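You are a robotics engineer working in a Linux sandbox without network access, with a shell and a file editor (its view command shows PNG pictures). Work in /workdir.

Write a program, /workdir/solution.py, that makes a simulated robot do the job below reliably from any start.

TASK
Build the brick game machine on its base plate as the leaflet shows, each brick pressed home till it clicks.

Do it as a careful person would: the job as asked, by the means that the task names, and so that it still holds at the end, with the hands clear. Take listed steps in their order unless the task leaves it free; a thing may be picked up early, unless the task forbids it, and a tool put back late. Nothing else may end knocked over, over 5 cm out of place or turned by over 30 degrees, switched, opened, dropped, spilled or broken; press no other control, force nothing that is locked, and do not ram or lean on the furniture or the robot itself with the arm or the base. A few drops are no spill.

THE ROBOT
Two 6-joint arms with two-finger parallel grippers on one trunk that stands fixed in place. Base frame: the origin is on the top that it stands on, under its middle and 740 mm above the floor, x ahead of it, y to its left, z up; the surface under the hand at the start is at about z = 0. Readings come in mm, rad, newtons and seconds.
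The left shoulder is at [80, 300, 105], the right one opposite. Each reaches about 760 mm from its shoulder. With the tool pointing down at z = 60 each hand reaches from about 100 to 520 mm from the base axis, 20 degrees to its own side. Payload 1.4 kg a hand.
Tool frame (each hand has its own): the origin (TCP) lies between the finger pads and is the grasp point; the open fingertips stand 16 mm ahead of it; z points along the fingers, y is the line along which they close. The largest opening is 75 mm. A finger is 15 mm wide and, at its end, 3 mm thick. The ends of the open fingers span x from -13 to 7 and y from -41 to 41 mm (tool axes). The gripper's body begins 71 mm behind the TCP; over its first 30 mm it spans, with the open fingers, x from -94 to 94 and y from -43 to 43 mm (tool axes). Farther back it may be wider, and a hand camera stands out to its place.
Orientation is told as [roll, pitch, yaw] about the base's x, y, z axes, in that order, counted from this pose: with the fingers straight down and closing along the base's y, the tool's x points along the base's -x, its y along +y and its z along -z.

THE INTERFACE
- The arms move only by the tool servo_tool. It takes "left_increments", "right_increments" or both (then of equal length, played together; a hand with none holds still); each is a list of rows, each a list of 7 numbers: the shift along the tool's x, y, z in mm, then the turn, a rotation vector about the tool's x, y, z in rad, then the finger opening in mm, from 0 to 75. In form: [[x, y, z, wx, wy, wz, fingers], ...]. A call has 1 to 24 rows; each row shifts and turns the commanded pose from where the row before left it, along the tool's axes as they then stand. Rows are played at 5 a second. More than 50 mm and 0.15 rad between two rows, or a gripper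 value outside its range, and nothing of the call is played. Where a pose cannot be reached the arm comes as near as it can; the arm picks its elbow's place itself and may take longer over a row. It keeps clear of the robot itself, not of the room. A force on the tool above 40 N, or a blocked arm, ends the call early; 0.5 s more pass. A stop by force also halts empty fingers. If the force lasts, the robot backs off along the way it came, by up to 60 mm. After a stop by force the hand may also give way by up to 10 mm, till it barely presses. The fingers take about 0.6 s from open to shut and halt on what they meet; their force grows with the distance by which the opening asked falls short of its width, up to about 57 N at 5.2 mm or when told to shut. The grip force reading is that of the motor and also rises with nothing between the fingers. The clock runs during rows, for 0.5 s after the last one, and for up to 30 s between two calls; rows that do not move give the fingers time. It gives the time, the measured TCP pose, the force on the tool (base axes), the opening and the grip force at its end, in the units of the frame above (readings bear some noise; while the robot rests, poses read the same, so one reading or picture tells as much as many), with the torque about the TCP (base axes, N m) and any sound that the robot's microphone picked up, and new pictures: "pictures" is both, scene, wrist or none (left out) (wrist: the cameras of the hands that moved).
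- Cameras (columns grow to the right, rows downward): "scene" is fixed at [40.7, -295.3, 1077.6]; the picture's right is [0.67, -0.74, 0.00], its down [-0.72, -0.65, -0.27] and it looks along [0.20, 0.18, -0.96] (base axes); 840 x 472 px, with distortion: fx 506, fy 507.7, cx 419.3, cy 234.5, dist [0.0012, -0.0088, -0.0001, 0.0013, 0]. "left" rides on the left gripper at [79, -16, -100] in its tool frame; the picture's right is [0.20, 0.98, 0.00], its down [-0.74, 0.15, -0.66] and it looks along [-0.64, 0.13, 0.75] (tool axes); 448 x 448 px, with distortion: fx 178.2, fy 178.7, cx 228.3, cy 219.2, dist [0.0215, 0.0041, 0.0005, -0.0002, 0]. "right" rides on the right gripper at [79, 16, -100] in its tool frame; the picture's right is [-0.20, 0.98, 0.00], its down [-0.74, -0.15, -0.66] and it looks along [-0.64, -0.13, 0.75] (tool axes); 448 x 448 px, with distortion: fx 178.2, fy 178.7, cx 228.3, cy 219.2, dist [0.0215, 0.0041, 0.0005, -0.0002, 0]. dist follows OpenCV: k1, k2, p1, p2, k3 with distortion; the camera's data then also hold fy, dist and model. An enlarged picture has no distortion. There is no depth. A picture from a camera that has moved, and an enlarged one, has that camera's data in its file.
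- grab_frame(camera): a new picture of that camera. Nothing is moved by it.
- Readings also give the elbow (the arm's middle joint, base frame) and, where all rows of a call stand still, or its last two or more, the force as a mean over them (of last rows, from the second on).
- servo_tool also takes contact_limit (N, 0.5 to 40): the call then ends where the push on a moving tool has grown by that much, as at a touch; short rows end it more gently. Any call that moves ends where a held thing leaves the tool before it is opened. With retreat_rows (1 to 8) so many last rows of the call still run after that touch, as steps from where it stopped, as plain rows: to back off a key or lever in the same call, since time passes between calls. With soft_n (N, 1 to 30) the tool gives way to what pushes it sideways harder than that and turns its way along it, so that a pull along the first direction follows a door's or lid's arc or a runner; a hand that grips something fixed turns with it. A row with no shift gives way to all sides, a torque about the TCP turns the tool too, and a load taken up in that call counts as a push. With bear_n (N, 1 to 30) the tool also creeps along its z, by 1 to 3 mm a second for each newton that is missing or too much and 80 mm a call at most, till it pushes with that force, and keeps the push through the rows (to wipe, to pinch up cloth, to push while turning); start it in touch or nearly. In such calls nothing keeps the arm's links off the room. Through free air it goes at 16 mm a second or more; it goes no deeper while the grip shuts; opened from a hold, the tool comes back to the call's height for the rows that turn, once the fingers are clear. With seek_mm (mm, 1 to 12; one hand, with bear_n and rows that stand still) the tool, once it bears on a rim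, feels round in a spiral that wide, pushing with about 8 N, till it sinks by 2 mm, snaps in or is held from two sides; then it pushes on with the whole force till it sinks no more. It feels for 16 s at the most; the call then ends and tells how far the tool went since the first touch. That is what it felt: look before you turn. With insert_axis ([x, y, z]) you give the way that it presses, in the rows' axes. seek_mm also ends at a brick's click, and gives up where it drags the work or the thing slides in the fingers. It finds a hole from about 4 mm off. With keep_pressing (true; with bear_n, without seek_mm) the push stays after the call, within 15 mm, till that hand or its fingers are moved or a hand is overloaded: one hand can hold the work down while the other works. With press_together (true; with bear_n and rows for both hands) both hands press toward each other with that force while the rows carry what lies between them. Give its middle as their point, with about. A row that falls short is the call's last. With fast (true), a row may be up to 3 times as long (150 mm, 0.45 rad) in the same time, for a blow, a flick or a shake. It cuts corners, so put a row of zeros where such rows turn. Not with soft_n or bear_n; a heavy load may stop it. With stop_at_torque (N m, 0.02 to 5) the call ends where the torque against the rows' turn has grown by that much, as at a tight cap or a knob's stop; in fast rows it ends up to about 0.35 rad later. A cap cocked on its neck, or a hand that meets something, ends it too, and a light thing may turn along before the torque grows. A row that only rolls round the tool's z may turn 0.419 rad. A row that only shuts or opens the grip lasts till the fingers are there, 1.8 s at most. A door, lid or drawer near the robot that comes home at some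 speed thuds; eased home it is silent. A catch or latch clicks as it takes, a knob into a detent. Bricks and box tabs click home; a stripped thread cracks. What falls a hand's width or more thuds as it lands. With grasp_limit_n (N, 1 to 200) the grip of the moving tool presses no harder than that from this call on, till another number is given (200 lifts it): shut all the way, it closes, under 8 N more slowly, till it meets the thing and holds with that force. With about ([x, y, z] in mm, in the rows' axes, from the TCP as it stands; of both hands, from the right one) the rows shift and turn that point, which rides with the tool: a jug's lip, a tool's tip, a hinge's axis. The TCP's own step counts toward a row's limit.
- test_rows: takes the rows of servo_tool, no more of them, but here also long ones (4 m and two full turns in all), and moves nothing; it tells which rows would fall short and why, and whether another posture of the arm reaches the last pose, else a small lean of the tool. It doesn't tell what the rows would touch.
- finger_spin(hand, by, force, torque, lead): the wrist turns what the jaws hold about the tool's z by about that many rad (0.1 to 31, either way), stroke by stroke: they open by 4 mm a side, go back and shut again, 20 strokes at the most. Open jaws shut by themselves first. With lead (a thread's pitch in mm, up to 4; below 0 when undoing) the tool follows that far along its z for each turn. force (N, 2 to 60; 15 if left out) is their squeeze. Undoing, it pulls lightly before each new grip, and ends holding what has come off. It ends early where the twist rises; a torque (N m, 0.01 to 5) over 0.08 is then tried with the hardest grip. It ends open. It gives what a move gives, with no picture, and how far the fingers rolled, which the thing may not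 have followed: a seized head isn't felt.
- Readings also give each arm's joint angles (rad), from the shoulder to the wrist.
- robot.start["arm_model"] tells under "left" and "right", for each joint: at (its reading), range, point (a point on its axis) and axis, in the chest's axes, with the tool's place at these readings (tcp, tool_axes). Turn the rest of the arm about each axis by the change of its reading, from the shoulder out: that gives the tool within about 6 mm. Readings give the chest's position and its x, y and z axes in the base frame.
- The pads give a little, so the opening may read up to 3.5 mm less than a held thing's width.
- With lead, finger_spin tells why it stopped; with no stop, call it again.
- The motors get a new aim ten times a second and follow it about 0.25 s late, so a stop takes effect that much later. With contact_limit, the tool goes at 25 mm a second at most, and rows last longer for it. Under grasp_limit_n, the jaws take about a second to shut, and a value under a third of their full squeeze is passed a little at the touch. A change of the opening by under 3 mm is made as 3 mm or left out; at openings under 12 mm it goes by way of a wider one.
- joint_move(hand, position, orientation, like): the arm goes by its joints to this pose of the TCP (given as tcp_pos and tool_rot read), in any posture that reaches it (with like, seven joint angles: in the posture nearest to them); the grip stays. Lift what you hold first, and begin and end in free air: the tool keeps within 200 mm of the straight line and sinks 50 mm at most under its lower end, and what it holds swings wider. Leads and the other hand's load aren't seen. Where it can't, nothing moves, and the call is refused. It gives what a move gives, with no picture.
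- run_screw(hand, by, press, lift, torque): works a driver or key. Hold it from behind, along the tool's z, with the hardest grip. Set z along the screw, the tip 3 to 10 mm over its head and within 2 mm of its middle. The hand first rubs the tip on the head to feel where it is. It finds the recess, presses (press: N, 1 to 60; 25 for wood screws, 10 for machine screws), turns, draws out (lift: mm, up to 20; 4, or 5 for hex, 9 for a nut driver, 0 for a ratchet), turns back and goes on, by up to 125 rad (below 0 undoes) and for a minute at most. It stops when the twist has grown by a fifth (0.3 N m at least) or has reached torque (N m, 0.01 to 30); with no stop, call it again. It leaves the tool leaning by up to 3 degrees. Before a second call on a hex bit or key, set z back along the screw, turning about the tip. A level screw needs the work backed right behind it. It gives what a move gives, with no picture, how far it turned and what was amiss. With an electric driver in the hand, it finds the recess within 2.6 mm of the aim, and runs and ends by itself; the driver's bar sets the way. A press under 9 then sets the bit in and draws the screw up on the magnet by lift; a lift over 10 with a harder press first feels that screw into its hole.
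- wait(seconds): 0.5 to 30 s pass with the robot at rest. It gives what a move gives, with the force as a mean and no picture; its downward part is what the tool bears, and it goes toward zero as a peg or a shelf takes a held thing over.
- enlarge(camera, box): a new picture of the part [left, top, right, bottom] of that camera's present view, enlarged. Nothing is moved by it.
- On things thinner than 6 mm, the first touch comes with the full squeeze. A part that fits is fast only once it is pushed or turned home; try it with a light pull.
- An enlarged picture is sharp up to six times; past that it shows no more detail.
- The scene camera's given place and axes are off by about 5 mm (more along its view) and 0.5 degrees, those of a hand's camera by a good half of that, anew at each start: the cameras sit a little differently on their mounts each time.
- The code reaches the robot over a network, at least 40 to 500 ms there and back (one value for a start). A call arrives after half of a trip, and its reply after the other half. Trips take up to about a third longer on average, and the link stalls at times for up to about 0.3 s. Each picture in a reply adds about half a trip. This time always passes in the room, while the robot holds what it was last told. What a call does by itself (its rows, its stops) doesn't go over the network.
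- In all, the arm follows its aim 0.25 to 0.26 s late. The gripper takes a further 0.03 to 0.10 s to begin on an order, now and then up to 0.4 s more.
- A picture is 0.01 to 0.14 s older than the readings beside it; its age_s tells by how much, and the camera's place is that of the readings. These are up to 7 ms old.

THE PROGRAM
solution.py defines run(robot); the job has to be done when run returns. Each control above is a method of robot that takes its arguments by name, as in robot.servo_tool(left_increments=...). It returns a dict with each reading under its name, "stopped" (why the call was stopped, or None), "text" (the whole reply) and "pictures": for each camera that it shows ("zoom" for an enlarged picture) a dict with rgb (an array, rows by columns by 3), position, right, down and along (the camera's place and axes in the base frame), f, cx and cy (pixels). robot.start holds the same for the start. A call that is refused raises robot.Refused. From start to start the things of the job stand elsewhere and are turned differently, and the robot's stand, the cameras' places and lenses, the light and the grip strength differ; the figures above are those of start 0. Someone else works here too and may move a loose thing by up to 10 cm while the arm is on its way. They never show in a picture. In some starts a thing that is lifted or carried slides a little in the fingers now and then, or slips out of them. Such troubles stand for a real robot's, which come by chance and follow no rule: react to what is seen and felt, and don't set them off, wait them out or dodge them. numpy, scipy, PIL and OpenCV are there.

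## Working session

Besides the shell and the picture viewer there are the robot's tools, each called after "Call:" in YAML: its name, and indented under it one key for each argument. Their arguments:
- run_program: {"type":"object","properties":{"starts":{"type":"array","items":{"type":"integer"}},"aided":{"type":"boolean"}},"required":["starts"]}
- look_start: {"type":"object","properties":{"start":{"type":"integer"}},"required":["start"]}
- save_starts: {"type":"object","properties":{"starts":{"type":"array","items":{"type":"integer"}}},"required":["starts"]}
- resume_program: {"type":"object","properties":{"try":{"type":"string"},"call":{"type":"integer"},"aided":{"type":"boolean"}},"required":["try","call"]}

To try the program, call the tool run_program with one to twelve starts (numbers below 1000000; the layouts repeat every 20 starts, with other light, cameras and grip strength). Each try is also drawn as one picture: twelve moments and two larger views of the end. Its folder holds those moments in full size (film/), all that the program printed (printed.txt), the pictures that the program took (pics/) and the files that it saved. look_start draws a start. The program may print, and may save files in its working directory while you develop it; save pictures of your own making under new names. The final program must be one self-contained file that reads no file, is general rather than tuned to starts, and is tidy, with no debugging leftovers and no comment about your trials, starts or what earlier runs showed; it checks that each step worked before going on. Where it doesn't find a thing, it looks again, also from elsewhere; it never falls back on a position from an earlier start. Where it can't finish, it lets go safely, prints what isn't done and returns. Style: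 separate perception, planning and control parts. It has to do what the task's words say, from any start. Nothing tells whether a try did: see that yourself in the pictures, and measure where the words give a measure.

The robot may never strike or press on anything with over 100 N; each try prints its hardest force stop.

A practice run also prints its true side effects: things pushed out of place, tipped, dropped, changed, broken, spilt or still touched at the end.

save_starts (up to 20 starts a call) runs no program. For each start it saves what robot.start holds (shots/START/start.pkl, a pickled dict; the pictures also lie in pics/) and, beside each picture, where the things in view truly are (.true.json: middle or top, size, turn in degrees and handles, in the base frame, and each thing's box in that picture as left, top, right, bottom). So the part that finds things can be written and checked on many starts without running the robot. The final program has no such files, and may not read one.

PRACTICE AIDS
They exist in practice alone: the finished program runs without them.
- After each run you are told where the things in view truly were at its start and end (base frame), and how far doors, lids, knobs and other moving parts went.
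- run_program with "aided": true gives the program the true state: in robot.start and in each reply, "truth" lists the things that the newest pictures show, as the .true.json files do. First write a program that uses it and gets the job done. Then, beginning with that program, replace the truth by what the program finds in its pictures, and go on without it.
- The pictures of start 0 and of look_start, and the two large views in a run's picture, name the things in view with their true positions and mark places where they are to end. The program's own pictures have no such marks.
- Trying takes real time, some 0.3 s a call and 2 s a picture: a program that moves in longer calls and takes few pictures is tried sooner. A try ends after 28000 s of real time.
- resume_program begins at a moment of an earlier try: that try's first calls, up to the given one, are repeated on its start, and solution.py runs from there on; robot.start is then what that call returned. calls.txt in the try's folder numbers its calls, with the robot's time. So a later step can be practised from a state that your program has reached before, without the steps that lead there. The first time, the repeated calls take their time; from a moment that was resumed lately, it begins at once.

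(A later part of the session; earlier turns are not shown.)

Call:
run_program:
  starts: [501,502,503,504,508,511,516,519,509,514,506,512]

```text
start 501: the program ran to its end; ended at 2117 s after 1365 calls; force stops 0; side effects: none; picture: runs/041_start501/film.png
truly, at the start (base frame, mm): grey base plate middle [390.0, -184.0, 14.0], turned 28.0 degrees; purple two-by-four brick middle [539.0, 45.0, 18.0], turned -5.0 degrees; purple two-by-four brick middle [334.0, 195.0, 12.0], turned 175.0 degrees; black two-by-two brick middle [385.0, -41.0, 21.0], turned -55.0 degrees; purple two-by-four brick middle [253.0, 147.0, 21.0], turned 60.0 degrees; purple one-by-two brick middle [273.0, -602.0, 21.0], turned -28.0 degrees; purple one-by-two brick middle [299.0, -346.0, 21.0], turned 157.0 degrees; purple two-by-four brick middle [492.0, -73.0, 21.0], turned -88.0 degrees; purple two-by-four brick middle [392.0, 82.0, 21.0], turned -73.0 degrees; purple one-by-four brick middle [102.0, -477.0, 12.0], turned -103.0 degrees; teal two-by-four sloped brick middle [369.0, -556.0, 21.0], turned -166.0 degrees; black two-by-four building plate middle [357.0, -430.0, 14.0], turned 54.0 degrees; red round brick middle [255.0, -269.0, 21.0], turned 122.0 degrees; white one-by-two building plate middle [162.0, 82.0, 5.0], turned -43.0 degrees; teal two-by-four brick middle [385.0, -291.0, 21.0], turned 172.0 degrees; purple one-by-four brick middle [222.0, -141.0, 20.0], turned 154.0 degrees
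truly, at the end (base frame, mm): grey base plate middle [393.0, -184.0, 14.0], turned 28.0 degrees; purple two-by-four brick middle [400.0, -198.0, 66.0], turned 28.0 degrees; purple two-by-four brick middle [385.0, -170.0, 66.0], turned 28.0 degrees; black two-by-two brick middle [379.0, -192.0, 46.0], turned -62.0 degrees; purple two-by-four brick middle [407.0, -177.0, 27.0], turned -62.0 degrees; purple one-by-two brick middle [367.0, -170.0, 46.0], turned 28.0 degrees; purple one-by-two brick middle [390.0, -213.0, 46.0], turned 28.0 degrees; purple two-by-four brick middle [379.0, -192.0, 27.0], turned -62.0 degrees; purple two-by-four brick middle [407.0, -177.0, 46.0], turned 118.0 degrees; purple one-by-four brick middle [414.0, -173.0, 85.0], turned 118.0 degrees; teal two-by-four sloped brick middle [393.0, -184.0, 85.0], turned -152.0 degrees; black two-by-four building plate middle [365.0, -199.0, 78.0], turned 118.0 degrees; red round brick middle [346.0, -182.0, 91.0], turned 41.0 degrees; white one-by-two building plate middle [365.0, -217.0, 85.0], turned -62.0 degrees; teal two-by-four brick middle [407.0, -177.0, 104.0], turned -62.0 degrees; purple one-by-four brick middle [414.0, -173.0, 123.0], turned 118.0 degrees
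built 17 t 2117 cpu 175

start 502: the program ran to its end; ended at 2049 s after 1323 calls; force stops 1, the hardest at 40 N; side effects: none; picture: runs/041_start502/film.png
truly, at the start (base frame, mm): grey base plate middle [340.0, -116.0, 14.0], turned -88.0 degrees; purple two-by-four brick middle [438.0, 128.0, 21.0], turned 87.0 degrees; purple two-by-four brick middle [443.0, 301.0, 18.0], turned 143.0 degrees; black two-by-two brick middle [330.0, -11.0, 21.0], turned 81.0 degrees; purple two-by-four brick middle [264.0, 306.0, 12.0], turned -3.0 degrees; purple one-by-two brick middle [303.0, -430.0, 21.0], turned -151.0 degrees; purple one-by-two brick middle [173.0, -194.0, 12.0], turned 88.0 degrees; purple two-by-four brick middle [457.0, -51.0, 21.0], turned -81.0 degrees; purple two-by-four brick middle [334.0, 63.0, 21.0], turned -70.0 degrees; teal two-by-four sloped brick middle [457.0, -388.0, 21.0], turned 108.0 degrees; black two-by-four building plate middle [396.0, -223.0, 14.0], turned -54.0 degrees; red round brick middle [100.0, 133.0, 12.0], turned -161.0 degrees; white one-by-two building plate middle [270.0, -219.0, 14.0], turned 167.0 degrees; teal two-by-four brick middle [340.0, -363.0, 21.0], turned 89.0 degrees; purple one-by-four brick middle [262.0, 21.0, 21.0], turned -29.0 degrees; yellow two-by-four brick middle [317.0, -500.0, 21.0], turned 134.0 degrees
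truly, at the end (base frame, mm): grey base plate middle [347.0, -114.0, 14.0], turned -89.0 degrees; purple two-by-four brick middle [363.0, -114.0, 46.0], turned 91.0 degrees; purple two-by-four brick middle [347.0, -130.0, 66.0], turned 1.0 degrees; black two-by-two brick middle [331.0, -115.0, 46.0], turned 91.0 degrees; purple two-by-four brick middle [347.0, -98.0, 66.0], turned -179.0 degrees; purple one-by-two brick middle [330.0, -91.0, 46.0], turned 1.0 degrees; purple one-by-two brick middle [332.0, -139.0, 46.0], turned -179.0 degrees; purple two-by-four brick middle [331.0, -115.0, 27.0], turned -89.0 degrees; purple two-by-four brick middle [363.0, -114.0, 27.0], turned -89.0 degrees; purple one-by-four brick middle [371.0, -114.0, 123.0], turned -89.0 degrees; teal two-by-four sloped brick middle [347.0, -114.0, 85.0], turned -179.0 degrees; black two-by-four building plate middle [315.0, -115.0, 78.0], turned -89.0 degrees; red round brick middle [307.0, -91.0, 91.0], turned 89.0 degrees; white one-by-two building plate middle [307.0, -131.0, 85.0], turned 91.0 degrees; teal two-by-four brick middle [363.0, -114.0, 104.0], turned -89.0 degrees; purple one-by-four brick middle [371.0, -114.0, 85.0], turned 91.0 degrees
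built 17 t 2048 cpu 165

start 503: the program ran to its end; ended at 1594 s after 1170 calls; force stops 1, the hardest at 40 N; side effects: none; picture: runs/041_start503/film.png
truly, at the start (base frame, mm): grey base plate middle [350.0, -5.0, 14.0], turned -88.0 degrees; purple two-by-four brick middle [339.0, 236.0, 21.0], turned 172.0 degrees; purple two-by-four brick middle [227.0, 385.0, 17.0], turned 90.0 degrees; black two-by-two brick middle [289.0, 382.0, 21.0], turned 41.0 degrees; purple two-by-four brick middle [408.0, 120.0, 21.0], turned -87.0 degrees; purple one-by-two brick middle [263.0, -259.0, 21.0], turned -163.0 degrees; purple one-by-two brick middle [191.0, 2.0, 12.0], turned -19.0 degrees; purple two-by-four brick middle [462.0, 34.0, 21.0], turned -89.0 degrees; purple two-by-four brick middle [536.0, 321.0, 21.0], turned -127.0 degrees; purple one-by-four brick middle [252.0, -371.0, 21.0], turned -110.0 degrees; teal two-by-four sloped brick middle [478.0, -283.0, 21.0], turned 144.0 degrees; black two-by-four building plate middle [399.0, -180.0, 14.0], turned 173.0 degrees; red round brick middle [268.0, 81.0, 21.0], turned 113.0 degrees; white one-by-two building plate middle [228.0, 269.0, 11.0], turned 159.0 degrees; teal two-by-four brick middle [396.0, -124.0, 21.0], turned 173.0 degrees; purple one-by-four brick middle [188.0, 148.0, 12.0], turned -109.0 degrees
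truly, at the end (base frame, mm): grey base plate middle [333.0, 9.0, 14.0], turned -88.0 degrees; purple two-by-four brick middle [349.0, 9.0, 27.0], turned 92.0 degrees; purple two-by-four brick middle [333.0, -7.0, 66.0], turned -178.0 degrees; black two-by-two brick middle [317.0, 8.0, 46.0], turned 2.0 degrees; purple two-by-four brick middle [317.0, 8.0, 27.0], turned -88.0 degrees; purple one-by-two brick middle [316.0, 32.0, 46.0], turned 2.0 degrees; purple two-by-four brick middle [349.0, 9.0, 46.0], turned -88.0 degrees; purple two-by-four brick middle [332.0, 25.0, 66.0], turned -178.0 degrees; purple one-by-four brick middle [357.0, 10.0, 123.0], turned 92.0 degrees; teal two-by-four sloped brick middle [333.0, 9.0, 85.0], turned -178.0 degrees; black two-by-four building plate middle [301.0, 7.0, 78.0], turned 92.0 degrees; red round brick middle [292.0, 31.0, 91.0], turned 128.0 degrees; white one-by-two building plate middle [293.0, -9.0, 85.0], turned -88.0 degrees; teal two-by-four brick middle [349.0, 9.0, 104.0], turned -88.0 degrees; purple one-by-four brick middle [357.0, 9.0, 85.0], turned -88.0 degrees; yellow two-by-four brick middle [333.0, 9.0, 123.0], turned -88.0 degrees
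built 17 t 1594 cpu 171

start 504: the program ran to its end; ended at 2280 s after 1678 calls; force stops 1, the hardest at 42 N; side effects: none; picture: runs/041_start504/film.png
truly, at the start (base frame, mm): grey base plate middle [381.0, -220.0, 14.0], turned -79.0 degrees; purple two-by-four brick middle [344.0, 196.0, 17.0], turned -180.0 degrees; purple two-by-four brick middle [508.0, 108.0, 21.0], turned -21.0 degrees; black two-by-two brick middle [340.0, 131.0, 21.0], turned 77.0 degrees; purple two-by-four brick middle [457.0, 201.0, 18.0], turned 73.0 degrees; purple one-by-two brick middle [94.0, -429.0, 12.0], turned 9.0 degrees; purple one-by-two brick middle [135.0, -310.0, 12.0], turned 59.0 degrees; purple two-by-four brick middle [489.0, -247.0, 21.0], turned -84.0 degrees; purple two-by-four brick middle [363.0, -84.0, 21.0], turned 48.0 degrees; purple one-by-four brick middle [151.0, -543.0, 12.0], turned 91.0 degrees; teal two-by-four sloped brick middle [418.0, -545.0, 21.0], turned -175.0 degrees; black two-by-four building plate middle [383.0, -462.0, 14.0], turned 125.0 degrees; red round brick middle [113.0, -54.0, 12.0], turned 41.0 degrees; white one-by-two building plate middle [154.0, -9.0, 5.0], turned -173.0 degrees; teal two-by-four brick middle [359.0, -343.0, 21.0], turned 89.0 degrees; purple one-by-four brick middle [270.0, -56.0, 21.0], turned -108.0 degrees
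truly, at the end (base frame, mm): grey base plate middle [392.0, -215.0, 14.0], turned -76.0 degrees; purple two-by-four brick middle [389.0, -200.0, 66.0], turned -166.0 degrees; purple two-by-four brick middle [396.0, -231.0, 66.0], turned 14.0 degrees; black two-by-two brick middle [377.0, -219.0, 46.0], turned 14.0 degrees; purple two-by-four brick middle [408.0, -211.0, 46.0], turned -76.0 degrees; purple one-by-two brick middle [371.0, -196.0, 46.0], turned -166.0 degrees; purple one-by-two brick middle [383.0, -242.0, 46.0], turned 14.0 degrees; purple two-by-four brick middle [377.0, -219.0, 27.0], turned -76.0 degrees; purple two-by-four brick middle [408.0, -211.0, 27.0], turned -76.0 degrees; purple one-by-four brick middle [416.0, -209.0, 123.0], turned 104.0 degrees; teal two-by-four sloped brick middle [393.0, -215.0, 85.0], turned -166.0 degrees; black two-by-four building plate middle [361.0, -223.0, 78.0], turned 104.0 degrees; red round brick middle [348.0, -202.0, 91.0], turned -101.0 degrees; white one-by-two building plate middle [358.0, -240.0, 85.0], turned 104.0 degrees; teal two-by-four brick middle [408.0, -211.0, 104.0], turned 104.0 degrees; purple one-by-four brick middle [416.0, -209.0, 85.0], turned -76.0 degrees
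2280 Not done: 1 of the parts were not heard to click
built 17 t 2280 cpu 254

start 508: the program ran to its end; ended at 1548 s after 1248 calls; force stops 0; side effects: none; picture: runs/041_start508/film.png
truly, at the start (base frame, mm): grey base plate middle [319.0, -134.0, 14.0], turned -124.0 degrees; purple two-by-four brick middle [472.0, 128.0, 21.0], turned 3.0 degrees; purple two-by-four brick middle [321.0, 280.0, 21.0], turned 137.0 degrees; black two-by-two brick middle [324.0, 108.0, 21.0], turned 136.0 degrees; purple two-by-four brick middle [388.0, 52.0, 21.0], turned -176.0 degrees; purple one-by-two brick middle [177.0, -350.0, 12.0], turned -33.0 degrees; purple one-by-two brick middle [250.0, -280.0, 21.0], turned -78.0 degrees; purple two-by-four brick middle [443.0, -38.0, 21.0], turned -151.0 degrees; purple two-by-four brick middle [213.0, 286.0, 16.0], turned 83.0 degrees; purple one-by-four brick middle [203.0, -482.0, 17.0], turned 129.0 degrees; teal two-by-four sloped brick middle [314.0, -345.0, 21.0], turned 173.0 degrees; black two-by-four building plate middle [380.0, -431.0, 14.0], turned 173.0 degrees; red round brick middle [211.0, -101.0, 12.0], turned -55.0 degrees; white one-by-two building plate middle [187.0, -256.0, 5.0], turned -3.0 degrees; teal two-by-four brick middle [321.0, -266.0, 21.0], turned 93.0 degrees; purple one-by-four brick middle [216.0, 213.0, 19.0], turned 41.0 degrees
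truly, at the end (base frame, mm): grey base plate middle [326.0, -134.0, 14.0], turned -124.0 degrees; purple two-by-four brick middle [339.0, -142.0, 46.0], turned 56.0 degrees; purple two-by-four brick middle [335.0, -120.0, 66.0], turned 146.0 degrees; black two-by-two brick middle [313.0, -125.0, 46.0], turned 56.0 degrees; purple two-by-four brick middle [313.0, -125.0, 27.0], turned 56.0 degrees; purple one-by-two brick middle [299.0, -145.0, 46.0], turned -34.0 degrees; purple two-by-four brick middle [339.0, -142.0, 27.0], turned -124.0 degrees; purple two-by-four brick middle [317.0, -147.0, 66.0], turned -34.0 degrees; purple one-by-four brick middle [346.0, -147.0, 85.0], turned -124.0 degrees; teal two-by-four sloped brick middle [326.0, -134.0, 85.0], turned 146.0 degrees; black two-by-four building plate middle [300.0, -116.0, 78.0], turned -124.0 degrees; red round brick middle [306.0, -91.0, 91.0], turned 46.0 degrees; white one-by-two building plate middle [284.0, -125.0, 85.0], turned 56.0 degrees; teal two-by-four brick middle [340.0, -143.0, 104.0], turned -124.0 degrees; purple one-by-four brick middle [346.0, -147.0, 123.0], turned -124.0 degrees; yellow two-by-four brick middle [326.0, -134.0, 123.0], turned -124.0 degrees
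built 17 t 1548 cpu 192

start 511: the program ran to its end; ended at 2030 s after 1239 calls; force stops 0; side effects: none; picture: runs/041_start511/film.png
truly, at the start (base frame, mm): grey base plate middle [330.0, -62.0, 14.0], turned 86.0 degrees; purple two-by-four brick middle [445.0, 290.0, 20.0], turned -124.0 degrees; purple two-by-four brick middle [371.0, 275.0, 21.0], turned 90.0 degrees; black two-by-two brick middle [399.0, 34.0, 21.0], turned -59.0 degrees; purple two-by-four brick middle [520.0, 167.0, 21.0], turned 84.0 degrees; purple one-by-two brick middle [288.0, -460.0, 21.0], turned 150.0 degrees; purple one-by-two brick middle [199.0, -23.0, 8.0], turned -92.0 degrees; purple two-by-four brick middle [481.0, 71.0, 21.0], turned -3.0 degrees; purple two-by-four brick middle [427.0, 190.0, 21.0], turned -37.0 degrees; purple one-by-four brick middle [96.0, -459.0, 12.0], turned 2.0 degrees; teal two-by-four sloped brick middle [313.0, -387.0, 21.0], turned -174.0 degrees; black two-by-four building plate middle [335.0, -201.0, 14.0], turned 65.0 degrees; red round brick middle [187.0, -228.0, 12.0], turned -60.0 degrees; white one-by-two building plate middle [218.0, 132.0, 12.0], turned 170.0 degrees; teal two-by-four brick middle [488.0, -348.0, 21.0], turned 131.0 degrees; purple one-by-four brick middle [230.0, 214.0, 21.0], turned 118.0 degrees
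truly, at the end (base frame, mm): grey base plate middle [336.0, -67.0, 14.0], turned 85.0 degrees; purple two-by-four brick middle [337.0, -51.0, 66.0], turned 175.0 degrees; purple two-by-four brick middle [320.0, -65.0, 27.0], turned 85.0 degrees; purple two-by-four brick middle [335.0, -83.0, 66.0], turned -5.0 degrees; purple one-by-two brick middle [318.0, -89.0, 46.0], turned -5.0 degrees; purple two-by-four brick middle [352.0, -68.0, 46.0], turned -95.0 degrees; purple two-by-four brick middle [352.0, -68.0, 27.0], turned -95.0 degrees; purple one-by-four brick middle [360.0, -69.0, 85.0], turned 85.0 degrees; teal two-by-four sloped brick middle [336.0, -67.0, 85.0], turned 175.0 degrees; black two-by-four building plate middle [304.0, -64.0, 78.0], turned 85.0 degrees; red round brick middle [298.0, -39.0, 91.0], turned 45.0 degrees; white one-by-two building plate middle [295.0, -79.0, 85.0], turned -95.0 degrees; teal two-by-four brick middle [352.0, -68.0, 104.0], turned -95.0 degrees; purple one-by-four brick middle [360.0, -69.0, 123.0], turned 85.0 degrees; yellow two-by-four brick middle [336.0, -67.0, 123.0], turned -95.0 degrees; purple two-by-four building plate middle [352.0, -68.0, 136.0], turned 85.0 degrees
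built 17 t 2030 cpu 171

start 516: the program ran to its end; ended at 2146 s after 1453 calls; force stops 0; side effects: none; picture: runs/041_start516/film.png
truly, at the start (base frame, mm): grey base plate middle [265.0, -69.0, 14.0], turned -111.0 degrees; purple two-by-four brick middle [398.0, 352.0, 17.0], turned 9.0 degrees; purple two-by-four brick middle [277.0, 342.0, 19.0], turned 125.0 degrees; black two-by-two brick middle [274.0, -167.0, 21.0], turned -117.0 degrees; purple two-by-four brick middle [465.0, 215.0, 21.0], turned -3.0 degrees; purple one-by-two brick middle [211.0, -308.0, 21.0], turned -97.0 degrees; purple one-by-two brick middle [161.0, -268.0, 17.0], turned 149.0 degrees; purple two-by-four brick middle [409.0, 101.0, 21.0], turned 129.0 degrees; purple two-by-four brick middle [272.0, 154.0, 21.0], turned 92.0 degrees; purple one-by-four brick middle [154.0, -437.0, 8.0], turned 78.0 degrees; teal two-by-four sloped brick middle [434.0, -305.0, 21.0], turned 84.0 degrees; black two-by-four building plate middle [286.0, -331.0, 14.0], turned 91.0 degrees; red round brick middle [147.0, 53.0, 8.0], turned 88.0 degrees; white one-by-two building plate middle [165.0, -5.0, 11.0], turned 132.0 degrees; teal two-by-four brick middle [371.0, -404.0, 21.0], turned -123.0 degrees; purple one-by-four brick middle [131.0, 103.0, 12.0], turned 3.0 degrees
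truly, at the end (base frame, mm): grey base plate middle [271.0, -74.0, 14.0], turned -113.0 degrees; purple two-by-four brick middle [265.0, -88.0, 66.0], turned 157.0 degrees; purple two-by-four brick middle [278.0, -59.0, 66.0], turned -23.0 degrees; purple two-by-four brick middle [286.0, -80.0, 46.0], turned -113.0 degrees; purple one-by-two brick middle [247.0, -90.0, 46.0], turned 158.0 degrees; purple two-by-four brick middle [286.0, -80.0, 27.0], turned 67.0 degrees; purple two-by-four brick middle [257.0, -67.0, 27.0], turned 67.0 degrees; purple one-by-four brick middle [294.0, -83.0, 123.0], turned -113.0 degrees; teal two-by-four sloped brick middle [271.0, -74.0, 85.0], turned 157.0 degrees; black two-by-four building plate middle [242.0, -61.0, 78.0], turned 67.0 degrees; red round brick middle [244.0, -36.0, 91.0], turned -17.0 degrees; white one-by-two building plate middle [228.0, -73.0, 85.0], turned 68.0 degrees; teal two-by-four brick middle [286.0, -80.0, 104.0], turned -113.0 degrees; purple one-by-four brick middle [293.0, -83.0, 85.0], turned -113.0 degrees; yellow two-by-four brick middle [272.0, -74.0, 123.0], turned -113.0 degrees; purple two-by-four building plate middle [286.0, -80.0, 136.0], turned 67.0 degrees
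built 17 t 2146 cpu 398

start 519: the program ran to its end; ended at 2245 s after 1616 calls; force stops 0; side effects: none; picture: runs/041_start519/film.png
truly, at the start (base frame, mm): grey base plate middle [366.0, 6.0, 14.0], turned 68.0 degrees; purple two-by-four brick middle [426.0, 350.0, 21.0], turned -15.0 degrees; purple two-by-four brick middle [238.0, 382.0, 21.0], turned 162.0 degrees; black two-by-two brick middle [313.0, 110.0, 21.0], turned 118.0 degrees; purple two-by-four brick middle [500.0, 312.0, 21.0], turned -110.0 degrees; purple one-by-two brick middle [302.0, -390.0, 21.0], turned -2.0 degrees; purple one-by-two brick middle [240.0, 25.0, 21.0], turned 174.0 degrees; purple two-by-four brick middle [508.0, 31.0, 21.0], turned 114.0 degrees; purple two-by-four brick middle [322.0, 204.0, 21.0], turned 92.0 degrees; purple one-by-four brick middle [209.0, -234.0, 12.0], turned -86.0 degrees; teal two-by-four sloped brick middle [319.0, -286.0, 21.0], turned -26.0 degrees; black two-by-four building plate middle [466.0, -260.0, 14.0], turned 15.0 degrees; red round brick middle [114.0, 186.0, 12.0], turned 128.0 degrees; white one-by-two building plate middle [170.0, -126.0, 5.0], turned -71.0 degrees; teal two-by-four brick middle [363.0, -165.0, 21.0], turned -78.0 degrees; purple one-by-four brick middle [239.0, 129.0, 21.0], turned -125.0 degrees
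truly, at the end (base frame, mm): grey base plate middle [367.0, 5.0, 14.0], turned 68.0 degrees; purple two-by-four brick middle [382.0, -1.0, 27.0], turned -112.0 degrees; purple two-by-four brick middle [352.0, 11.0, 27.0], turned 68.0 degrees; black two-by-two brick middle [352.0, 11.0, 46.0], turned 158.0 degrees; purple two-by-four brick middle [373.0, 20.0, 66.0], turned 158.0 degrees; purple one-by-two brick middle [343.0, -11.0, 46.0], turned 158.0 degrees; purple one-by-two brick middle [361.0, 33.0, 46.0], turned 158.0 degrees; purple two-by-four brick middle [361.0, -10.0, 66.0], turned -22.0 degrees; purple two-by-four brick middle [382.0, -1.0, 46.0], turned 68.0 degrees; purple one-by-four brick middle [389.0, -4.0, 123.0], turned -112.0 degrees; teal two-by-four sloped brick middle [367.0, 5.0, 85.0], turned 158.0 degrees; black two-by-four building plate middle [337.0, 17.0, 78.0], turned 68.0 degrees; red round brick middle [339.0, 42.0, 91.0], turned 78.0 degrees; white one-by-two building plate middle [324.0, 6.0, 85.0], turned 67.0 degrees; teal two-by-four brick middle [382.0, -1.0, 104.0], turned -112.0 degrees; purple one-by-four brick middle [389.0, -4.0, 85.0], turned -112.0 degrees
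2245 Not done: 1 of the parts were not heard to click
built 17 t 2245 cpu 175

start 509: the program ran to its end; ended at 1787 s after 1202 calls; force stops 0; side effects: none; picture: runs/041_start509/film.png
truly, at the start (base frame, mm): grey base plate middle [362.0, -28.0, 14.0], turned 39.0 degrees; purple two-by-four brick middle [371.0, 323.0, 21.0], turned 16.0 degrees; purple two-by-four brick middle [473.0, 171.0, 21.0], turned 75.0 degrees; black two-by-two brick middle [367.0, 101.0, 21.0], turned -92.0 degrees; purple two-by-four brick middle [523.0, 305.0, 21.0], turned 62.0 degrees; purple one-by-two brick middle [191.0, -85.0, 12.0], turned -126.0 degrees; purple two-by-four brick middle [513.0, -108.0, 21.0], turned -97.0 degrees; purple two-by-four brick middle [326.0, 210.0, 21.0], turned 168.0 degrees; purple one-by-four brick middle [207.0, -430.0, 17.0], turned 130.0 degrees; teal two-by-four sloped brick middle [410.0, -349.0, 21.0], turned -46.0 degrees; black two-by-four building plate middle [406.0, -166.0, 14.0], turned 74.0 degrees; red round brick middle [135.0, 144.0, 12.0], turned -172.0 degrees; white one-by-two building plate middle [138.0, -135.0, 5.0], turned -75.0 degrees; teal two-by-four brick middle [318.0, -173.0, 21.0], turned 155.0 degrees; purple one-by-four brick middle [179.0, 106.0, 12.0], turned -170.0 degrees; yellow two-by-four brick middle [340.0, -440.0, 21.0], turned -104.0 degrees
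truly, at the end (base frame, mm): grey base plate middle [362.0, -23.0, 14.0], turned 38.0 degrees; purple two-by-four brick middle [375.0, -13.0, 27.0], turned -52.0 degrees; purple two-by-four brick middle [349.0, -32.0, 27.0], turned 128.0 degrees; black two-by-two brick middle [349.0, -32.0, 46.0], turned -52.0 degrees; purple two-by-four brick middle [352.0, -10.0, 66.0], turned 38.0 degrees; purple two-by-four brick middle [372.0, -35.0, 66.0], turned 38.0 degrees; purple two-by-four brick middle [375.0, -13.0, 46.0], turned 128.0 degrees; teal two-by-four sloped brick middle [362.0, -23.0, 85.0], turned -142.0 degrees; black two-by-four building plate middle [337.0, -42.0, 78.0], turned 128.0 degrees; red round brick middle [316.0, -28.0, 91.0], turned 67.0 degrees; white one-by-two building plate middle [340.0, -60.0, 85.0], turned -52.0 degrees; teal two-by-four brick middle [375.0, -13.0, 104.0], turned 128.0 degrees; yellow two-by-four brick middle [362.0, -23.0, 123.0], turned -52.0 degrees; purple two-by-four building plate middle [375.0, -13.0, 136.0], turned -52.0 degrees; beige project board middle [375.0, -65.0, 5.0], turned -90.0 degrees
built 17 t 1787 cpu 175

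start 514: the program ran to its end; ended at 2138 s after 1416 calls; force stops 0; side effects: none; picture: runs/041_start514/film.png
truly, at the start (base frame, mm): grey base plate middle [382.0, -222.0, 14.0], turned -18.0 degrees; purple two-by-four brick middle [320.0, 88.0, 21.0], turned 54.0 degrees; purple two-by-four brick middle [382.0, -112.0, 21.0], turned 82.0 degrees; black two-by-two brick middle [395.0, 35.0, 21.0], turned -146.0 degrees; purple two-by-four brick middle [473.0, 82.0, 21.0], turned 143.0 degrees; purple one-by-two brick middle [192.0, -554.0, 12.0], turned 143.0 degrees; purple one-by-two brick middle [218.0, -268.0, 8.0], turned 104.0 degrees; purple two-by-four brick middle [484.0, -18.0, 21.0], turned 118.0 degrees; purple two-by-four brick middle [326.0, -7.0, 21.0], turned 93.0 degrees; purple one-by-four brick middle [99.0, -515.0, 12.0], turned -52.0 degrees; teal two-by-four sloped brick middle [447.0, -551.0, 21.0], turned 9.0 degrees; black two-by-four building plate middle [479.0, -465.0, 14.0], turned 163.0 degrees; red round brick middle [258.0, -155.0, 21.0], turned -152.0 degrees; white one-by-two building plate middle [150.0, -291.0, 5.0], turned 11.0 degrees; teal two-by-four brick middle [395.0, -313.0, 21.0], turned 3.0 degrees; purple one-by-four brick middle [205.0, -24.0, 8.0], turned 84.0 degrees
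truly, at the end (base frame, mm): grey base plate middle [386.0, -223.0, 14.0], turned -20.0 degrees; purple two-by-four brick middle [401.0, -229.0, 46.0], turned 70.0 degrees; purple two-by-four brick middle [371.0, -218.0, 27.0], turned 70.0 degrees; black two-by-two brick middle [371.0, -218.0, 46.0], turned 160.0 degrees; purple two-by-four brick middle [381.0, -238.0, 66.0], turned 160.0 degrees; purple one-by-two brick middle [379.0, -195.0, 46.0], turned -20.0 degrees; purple one-by-two brick middle [363.0, -240.0, 46.0], turned -20.0 degrees; purple two-by-four brick middle [392.0, -208.0, 66.0], turned 160.0 degrees; purple two-by-four brick middle [401.0, -229.0, 27.0], turned 70.0 degrees; purple one-by-four brick middle [409.0, -231.0, 85.0], turned 70.0 degrees; teal two-by-four sloped brick middle [386.0, -223.0, 85.0], turned 160.0 degrees; black two-by-four building plate middle [356.0, -212.0, 79.0], turned -110.0 degrees; red round brick middle [357.0, -187.0, 91.0], turned 146.0 degrees; white one-by-two building plate middle [343.0, -224.0, 85.0], turned -110.0 degrees; teal two-by-four brick middle [402.0, -229.0, 104.0], turned -110.0 degrees; purple one-by-four brick middle [409.0, -231.0, 123.0], turned -110.0 degrees
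built 17 t 2138 cpu 222

start 506: the program ran to its end; ended at 2113 s after 1447 calls; force stops 0; side effects: none; picture: runs/041_start506/film.png
truly, at the start (base frame, mm): grey base plate middle [271.0, -157.0, 14.0], turned -178.0 degrees; purple two-by-four brick middle [481.0, 171.0, 19.0], turned -112.0 degrees; purple two-by-four brick middle [341.0, 217.0, 21.0], turned -137.0 degrees; black two-by-two brick middle [292.0, -36.0, 21.0], turned -127.0 degrees; purple two-by-four brick middle [392.0, 293.0, 17.0], turned 1.0 degrees; purple one-by-two brick middle [249.0, -450.0, 21.0], turned -39.0 degrees; purple one-by-two brick middle [137.0, -86.0, 12.0], turned -26.0 degrees; purple two-by-four brick middle [403.0, -129.0, 21.0], turned 18.0 degrees; purple two-by-four brick middle [272.0, 98.0, 21.0], turned 92.0 degrees; purple one-by-four brick middle [177.0, -417.0, 21.0], turned 120.0 degrees; teal two-by-four sloped brick middle [286.0, -373.0, 21.0], turned 27.0 degrees; black two-by-four building plate middle [345.0, -301.0, 14.0], turned -169.0 degrees; red round brick middle [161.0, -235.0, 8.0], turned -92.0 degrees; white one-by-two building plate middle [196.0, 225.0, 14.0], turned 168.0 degrees; teal two-by-four brick middle [271.0, -271.0, 21.0], turned 93.0 degrees; purple one-by-four brick middle [81.0, 146.0, 12.0], turned -159.0 degrees
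truly, at the end (base frame, mm): grey base plate middle [271.0, -144.0, 14.0], turned -179.0 degrees; purple two-by-four brick middle [271.0, -160.0, 66.0], turned -178.0 degrees; purple two-by-four brick middle [287.0, -144.0, 46.0], turned 91.0 degrees; purple two-by-four brick middle [270.0, -128.0, 66.0], turned -179.0 degrees; purple one-by-two brick middle [254.0, -121.0, 46.0], turned 2.0 degrees; purple two-by-four brick middle [287.0, -144.0, 27.0], turned 91.0 degrees; purple two-by-four brick middle [255.0, -145.0, 27.0], turned 91.0 degrees; purple one-by-four brick middle [295.0, -143.0, 85.0], turned -89.0 degrees; teal two-by-four sloped brick middle [271.0, -144.0, 85.0], turned -179.0 degrees; black two-by-four building plate middle [239.0, -145.0, 78.0], turned -88.0 degrees; red round brick middle [230.0, -121.0, 91.0], turned -4.0 degrees; white one-by-two building plate middle [231.0, -161.0, 85.0], turned 92.0 degrees; teal two-by-four brick middle [287.0, -144.0, 104.0], turned -89.0 degrees; purple one-by-four brick middle [295.0, -143.0, 123.0], turned -89.0 degrees; yellow two-by-four brick middle [271.0, -144.0, 123.0], turned 91.0 degrees; purple two-by-four building plate middle [287.0, -144.0, 136.0], turned -89.0 degrees
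built 17 t 2113 cpu 248

start 512: the program ran to its end; ended at 1507 s after 1291 calls; force stops 0; side effects: none; picture: runs/041_start512/film.png
truly, at the start (base frame, mm): grey base plate middle [336.0, -84.0, 14.0], turned 91.0 degrees; purple two-by-four brick middle [383.0, 24.0, 21.0], turned -68.0 degrees; purple two-by-four brick middle [371.0, 117.0, 21.0], turned 85.0 degrees; black two-by-two brick middle [385.0, -165.0, 21.0], turned -162.0 degrees; purple two-by-four brick middle [459.0, 239.0, 21.0], turned -48.0 degrees; purple one-by-two brick middle [243.0, -485.0, 21.0], turned -126.0 degrees; purple one-by-two brick middle [232.0, -82.0, 21.0], turned 88.0 degrees; purple two-by-four brick middle [458.0, -121.0, 21.0], turned -173.0 degrees; purple two-by-four brick middle [322.0, 104.0, 21.0], turned 92.0 degrees; teal two-by-four sloped brick middle [396.0, -444.0, 21.0], turned 95.0 degrees; black two-by-four building plate middle [472.0, -405.0, 14.0], turned -63.0 degrees; red round brick middle [144.0, 189.0, 12.0], turned 52.0 degrees; white one-by-two building plate middle [237.0, -131.0, 14.0], turned -157.0 degrees; teal two-by-four brick middle [321.0, -266.0, 21.0], turned 93.0 degrees; purple one-by-four brick middle [124.0, 78.0, 12.0], turned 135.0 degrees; yellow two-by-four brick middle [311.0, -191.0, 21.0], turned -168.0 degrees
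truly, at the end (base frame, mm): grey base plate middle [342.0, -82.0, 14.0], turned 88.0 degrees; purple two-by-four brick middle [326.0, -81.0, 27.0], turned -92.0 degrees; purple two-by-four brick middle [341.0, -98.0, 66.0], turned -2.0 degrees; purple two-by-four brick middle [358.0, -83.0, 46.0], turned -92.0 degrees; purple one-by-two brick middle [325.0, -105.0, 46.0], turned -2.0 degrees; purple two-by-four brick middle [343.0, -66.0, 66.0], turned 178.0 degrees; purple one-by-four brick middle [366.0, -83.0, 123.0], turned -92.0 degrees; teal two-by-four sloped brick middle [342.0, -82.0, 85.0], turned 178.0 degrees; black two-by-four building plate middle [310.0, -81.0, 78.0], turned -92.0 degrees; red round brick middle [303.0, -57.0, 91.0], turned -108.0 degrees; white one-by-two building plate middle [302.0, -97.0, 85.0], turned 88.0 degrees; teal two-by-four brick middle [358.0, -83.0, 104.0], turned 88.0 degrees; purple one-by-four brick middle [366.0, -83.0, 85.0], turned 88.0 degrees; yellow two-by-four brick middle [342.0, -82.0, 123.0], turned -92.0 degrees; purple two-by-four building plate middle [358.0, -83.0, 136.0], turned -92.0 degrees; beige project board middle [375.0, -115.0, 5.0], turned -90.0 degrees
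built 17 t 1506 cpu 168
```

```bash
cd /workdir && cat tmp/sm.py tmp/lg.sh && python3 tmp/sm.py 041
```

```text
import sys,glob,re
# compact story of each try: #part L/R (>relay) number=looks while landing, p=press look, C=click, X=pop, F=fingertip
SH={'does not lie':'lie','fell short':'short','lost from sight':'sight','fingers closed':'closed','not where it was':'moved','was not found':'nofind','cannot be seated':'noseat','askew':'askew','not heard to click':'noclick','held thing left':'DROP','force on the tool':'FORCE'}
for f in sorted(sum((glob.glob(f'/workdir/runs/{a}*/dev.txt') for a in sys.argv[1:]),[])):
    o=f.split('/')[-2][:3]+'_'+f.split('start')[-1][:-8]+':'
    for l in open(f):
        if not l.startswith('['):continue
        t=l.split()[0][1:]
        if 'PICK' in l: o+=' '+re.search(r'#\d+',l)[0][1:]+('L' if ' left ' in l else 'R')+('' if l.strip().endswith('None') else '>')
        elif 'HEARD' in l: o+=l.split('HEARD ')[1].split('|')[0].strip().replace('click','C').replace('pop','X').replace(', ','')
        elif 'LOSTSOUND' in l:o+='?!'
        elif ' land ' in l and 'miss' in l:o+='~'
        elif ' push ' in l and 'miss' in l:o+='p'
        elif 'FINGERTIP' in l:o+='F' if 'True' in l else 'f!'
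        elif 'PRINT' in l and 'Step' not in l and 'is not built' not in l:o+='{'+next((v for k,v in SH.items() if k in l),l.split('PRINT ')[1].strip().replace('Setback: ','').replace('the ','')[:30])+'}'
        elif l.strip().endswith(('look_around','search_table','find_model','inspect_model')):o+='('+l.split()[-1][:4]+')'
    o=re.sub('~+',lambda m:str(len(m[0])),o)
    o=re.sub(r' (\d+[LR])\dp*Cp(?= |$)',' .',o);o=re.sub(r'\. (?=\.)','.',o)
    o=re.sub(r'(.{6,}?)\1{2,}',lambda m:f'{m[1]}x{len(m[0])//len(m[1])}',o)
    print(o,'T',t)
# lg.sh RUN_START PART : log lines of that part
f=$(ls -d runs/${1%_*}*_start${1#*_} | tail -1)/dev.txt
awk -v p="#$2 " '/PICK/{on=index($0,p)>0} on' $f | sed -e 's/  */ /g' -e 's/\[ /[/g' -e 's/ miss//' | cut -c1-${3:-150}
041_501: 1R6ppCpp 2R5pppCF 3R5ppCpp 4R4pppp3ppppCF . 6R{fingers did not come into line} 6R7ppppC 7R5ppppXf!CFf!f!f!f!CF(insp) 8L> 8R6ppCpp 9R5pppCpp 10R5ppCpp 11R5ppppCF 12R6p9pppCppf! 13R6ppCppf! 14R9ppCpp 15R4pppp9ppCpp 16R5ppCpp 17L> 17R4ppCpp(insp) T 2106
041_502: 1R5ppCpp 2R5ppppCF 3L5ppCpp 4R6ppCpp 5R4ppCpp 6R> 6R4ppCpp 7L6ppCF 8L> 8R5ppCpp 9R4ppppCF 10R5ppppCF 11R5ppppCF 12R1X3p{a part of model has come loose}CF(insp) 12R3ppppppCFf! 13R5p4pp5pp3ppp3ppppCFf! 14R3ppCpp 15R4pppppCF 16R7ppppCF 17L> 17R6ppCpp(insp) T 2029
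041_503: 1L8ppppCF 2L(look){lie} 2L5ppppCF 3L3ppCpp 4L6ppCpp 5L4ppCpp 6R4ppCpp 7L6ppCpp 8L> 8R4ppCpp 9L4pppCpp 10R7ppCpp 11R8pppp5ppCpp 12L> 12L3pp3ppCppf! 13L8p3ppCppf! 14R9ppCpp 15R5pppCpp 16R7ppppCF 17L11pppC(insp) T 1583
041_504: 1R5ppC 2R4ppCpp 3L> 3R(look){lie} 3R5ppCpp 4R9ppCpp 5R> 5R6pppppCF(sear) 6R>(look) 6R4ppppCF 7L> 7R4ppCpp 8L> 8R6pppCpp 9R7pppCpp 10R6ppCpp 11R4ppCpp 12R8p6ppCppf! 13R4p4pCppf! 14R11ppCpp 15R6pppXp{a part of model has come loose}f!f!f!f!f!f!(insp) 15R6pppCpp 16R4ppppCF 17R8ppCppf!f!f!(insp){noclick} T 2280
041_506: 1R7ppCpp 2R7ppppCF 3L7pppCpp 4R4pppp3pppp3ppppp4px3ppppppCF 5L4ppCpp 6R3pppppCF 7L8ppCpp 8L> 8R(look){lie} 8R5pppCpp 9R4pppCpp 10R> 10R4ppppf!CF 11R5ppCpp 12L>{closed} 12L>{lie} 12L> 12R3p4pppXXpCFCF(insp) 13R>{closed} 13R> 13L> 13R4ppCppf! 14R8ppppCF 15L8pppCpp 16R7ppppCF 17R6ppCpp(insp) T 2104
041_508: 1R10ppCpp 2R4ppppCF 3L5ppCpp 4R8ppCpp 5R4ppCpp 6R> 6R8pCpp 7L6ppCpp 8L> 8R4ppppCF 9R3ppppCF 10R4ppppCF 11R8ppppCF 12R> 12R5pCppf! 13R5ppCppf! 14R3pppCpp 15L> 15R8ppCpp 16R5ppppCF 17L> 17R4pppCpp(insp) T 1540
041_509: 1L5ppCpp 2L6ppppCF 3L7ppCpp 4L5ppCpp 5L(look){lie} 5R7ppppC 6R> 6R4X1ppCppf!f!f!CF(insp) 7L5ppCpp 8R4ppCpp 9L4ppCpp 10R> 10R4ppCpp 11R5ppCpp 12L> 12R6ppCppf! 13R4p3pCppf! 14R3ppCpp 15R5ppppCF 16R6ppCpp 17L> 17R5ppppC(insp) T 1777
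041_511: 1L2ppCpp 2L5ppppCF 3L4ppCpp 4R8ppCpp 5R4ppCpp 6L>(look){lie} 6L> 6R6ppppCF 7L7ppCpp 8L4ppppCF 9R5pppCpp 10R7ppppCF 11R6ppCpp 12L> 12R{sight} 12L4pppppCFf! 13R6ppCppf! 14R7ppCpp 15L4ppppCF 16R5ppppCF 17L8ppppppCF(insp) T 2015
041_512: 1R5ppCpp 2R6ppCpp 3L(look){lie} 3L8ppCpp 4R3pppp3ppCpp 5L5pCpp 6R4ppppCF 7R4ppCpp 8L7ppCpp 9R6ppCpp 10R5ppCpp 11R6pppp3ppppCF 12R4p4pp4pXXp{a part of model has come loose}CF(insp) 12R4p3ppCppf! 13R4p4pp3pp3ppp4ppp4ppp3pCppf! . 15R7ppCpp 16R4ppppCF 17L10ppppCF(insp) T 1493
041_514: 1R4ppCpp 2R6ppCpp 3R5ppCpp 4R4pppp4pppCp 5R6ppppCF 6R> 6R> 6R4ppCpp 7R5pppCpp 8R6pppppC 9R3ppppCF 10R> 10R5ppppf!f!f!x3(insp) 11R5ppppCF 12R> 12R3p2X4X1ppppCFCF(insp) 13R5ppCppf! 14R{sight} 14R9C1pppp 15R> 15R4ppCCpp 16R5ppppCF 17L> 17R5ppCpp(insp) T 2129
041_516: 1L6ppCpp 2L4ppCpp 3L5ppCpp 4R6ppCpp 5R> 5L7pppCpp 6R> 6R4pCpp 7L4ppCpp 8L7ppppCF 9R4ppppCF 10R8ppppCF 11R6ppppCF 12L> 12R5ppCppf! 13L>{closed} 13L>(look){lie} 13R>{closed} 13L> 13R> 13R8p9ppp6pp3pppCFf! 14R3ppCpp 15R> 15R> 15R7ppppCF 16R4ppppCF 17L> 17R4ppppCF(insp) T 2136
041_519: 1L6ppCpp 2L4ppCpp 3L7ppCpp 4L8ppCpp 5L3ppCpp 6R4ppCpp 7L5pppCF 8L> 8R6ppCpp 9R3ppCpp 10R6ppCpp 11R4pppp5ppCpp 12L5XXp{a part of model has come loose}CF(insp) 12R1X6p{a part of model has come loose}CF(insp) 12R6p6pp3ppppCpf! 13L4pp3ppppf!f!f!x4f!f!(insp) 14R8ppCpp 15R7ppCpp 16R4ppppCF 17L6ppCppf!f!f!(insp){noclick} T 2245
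```

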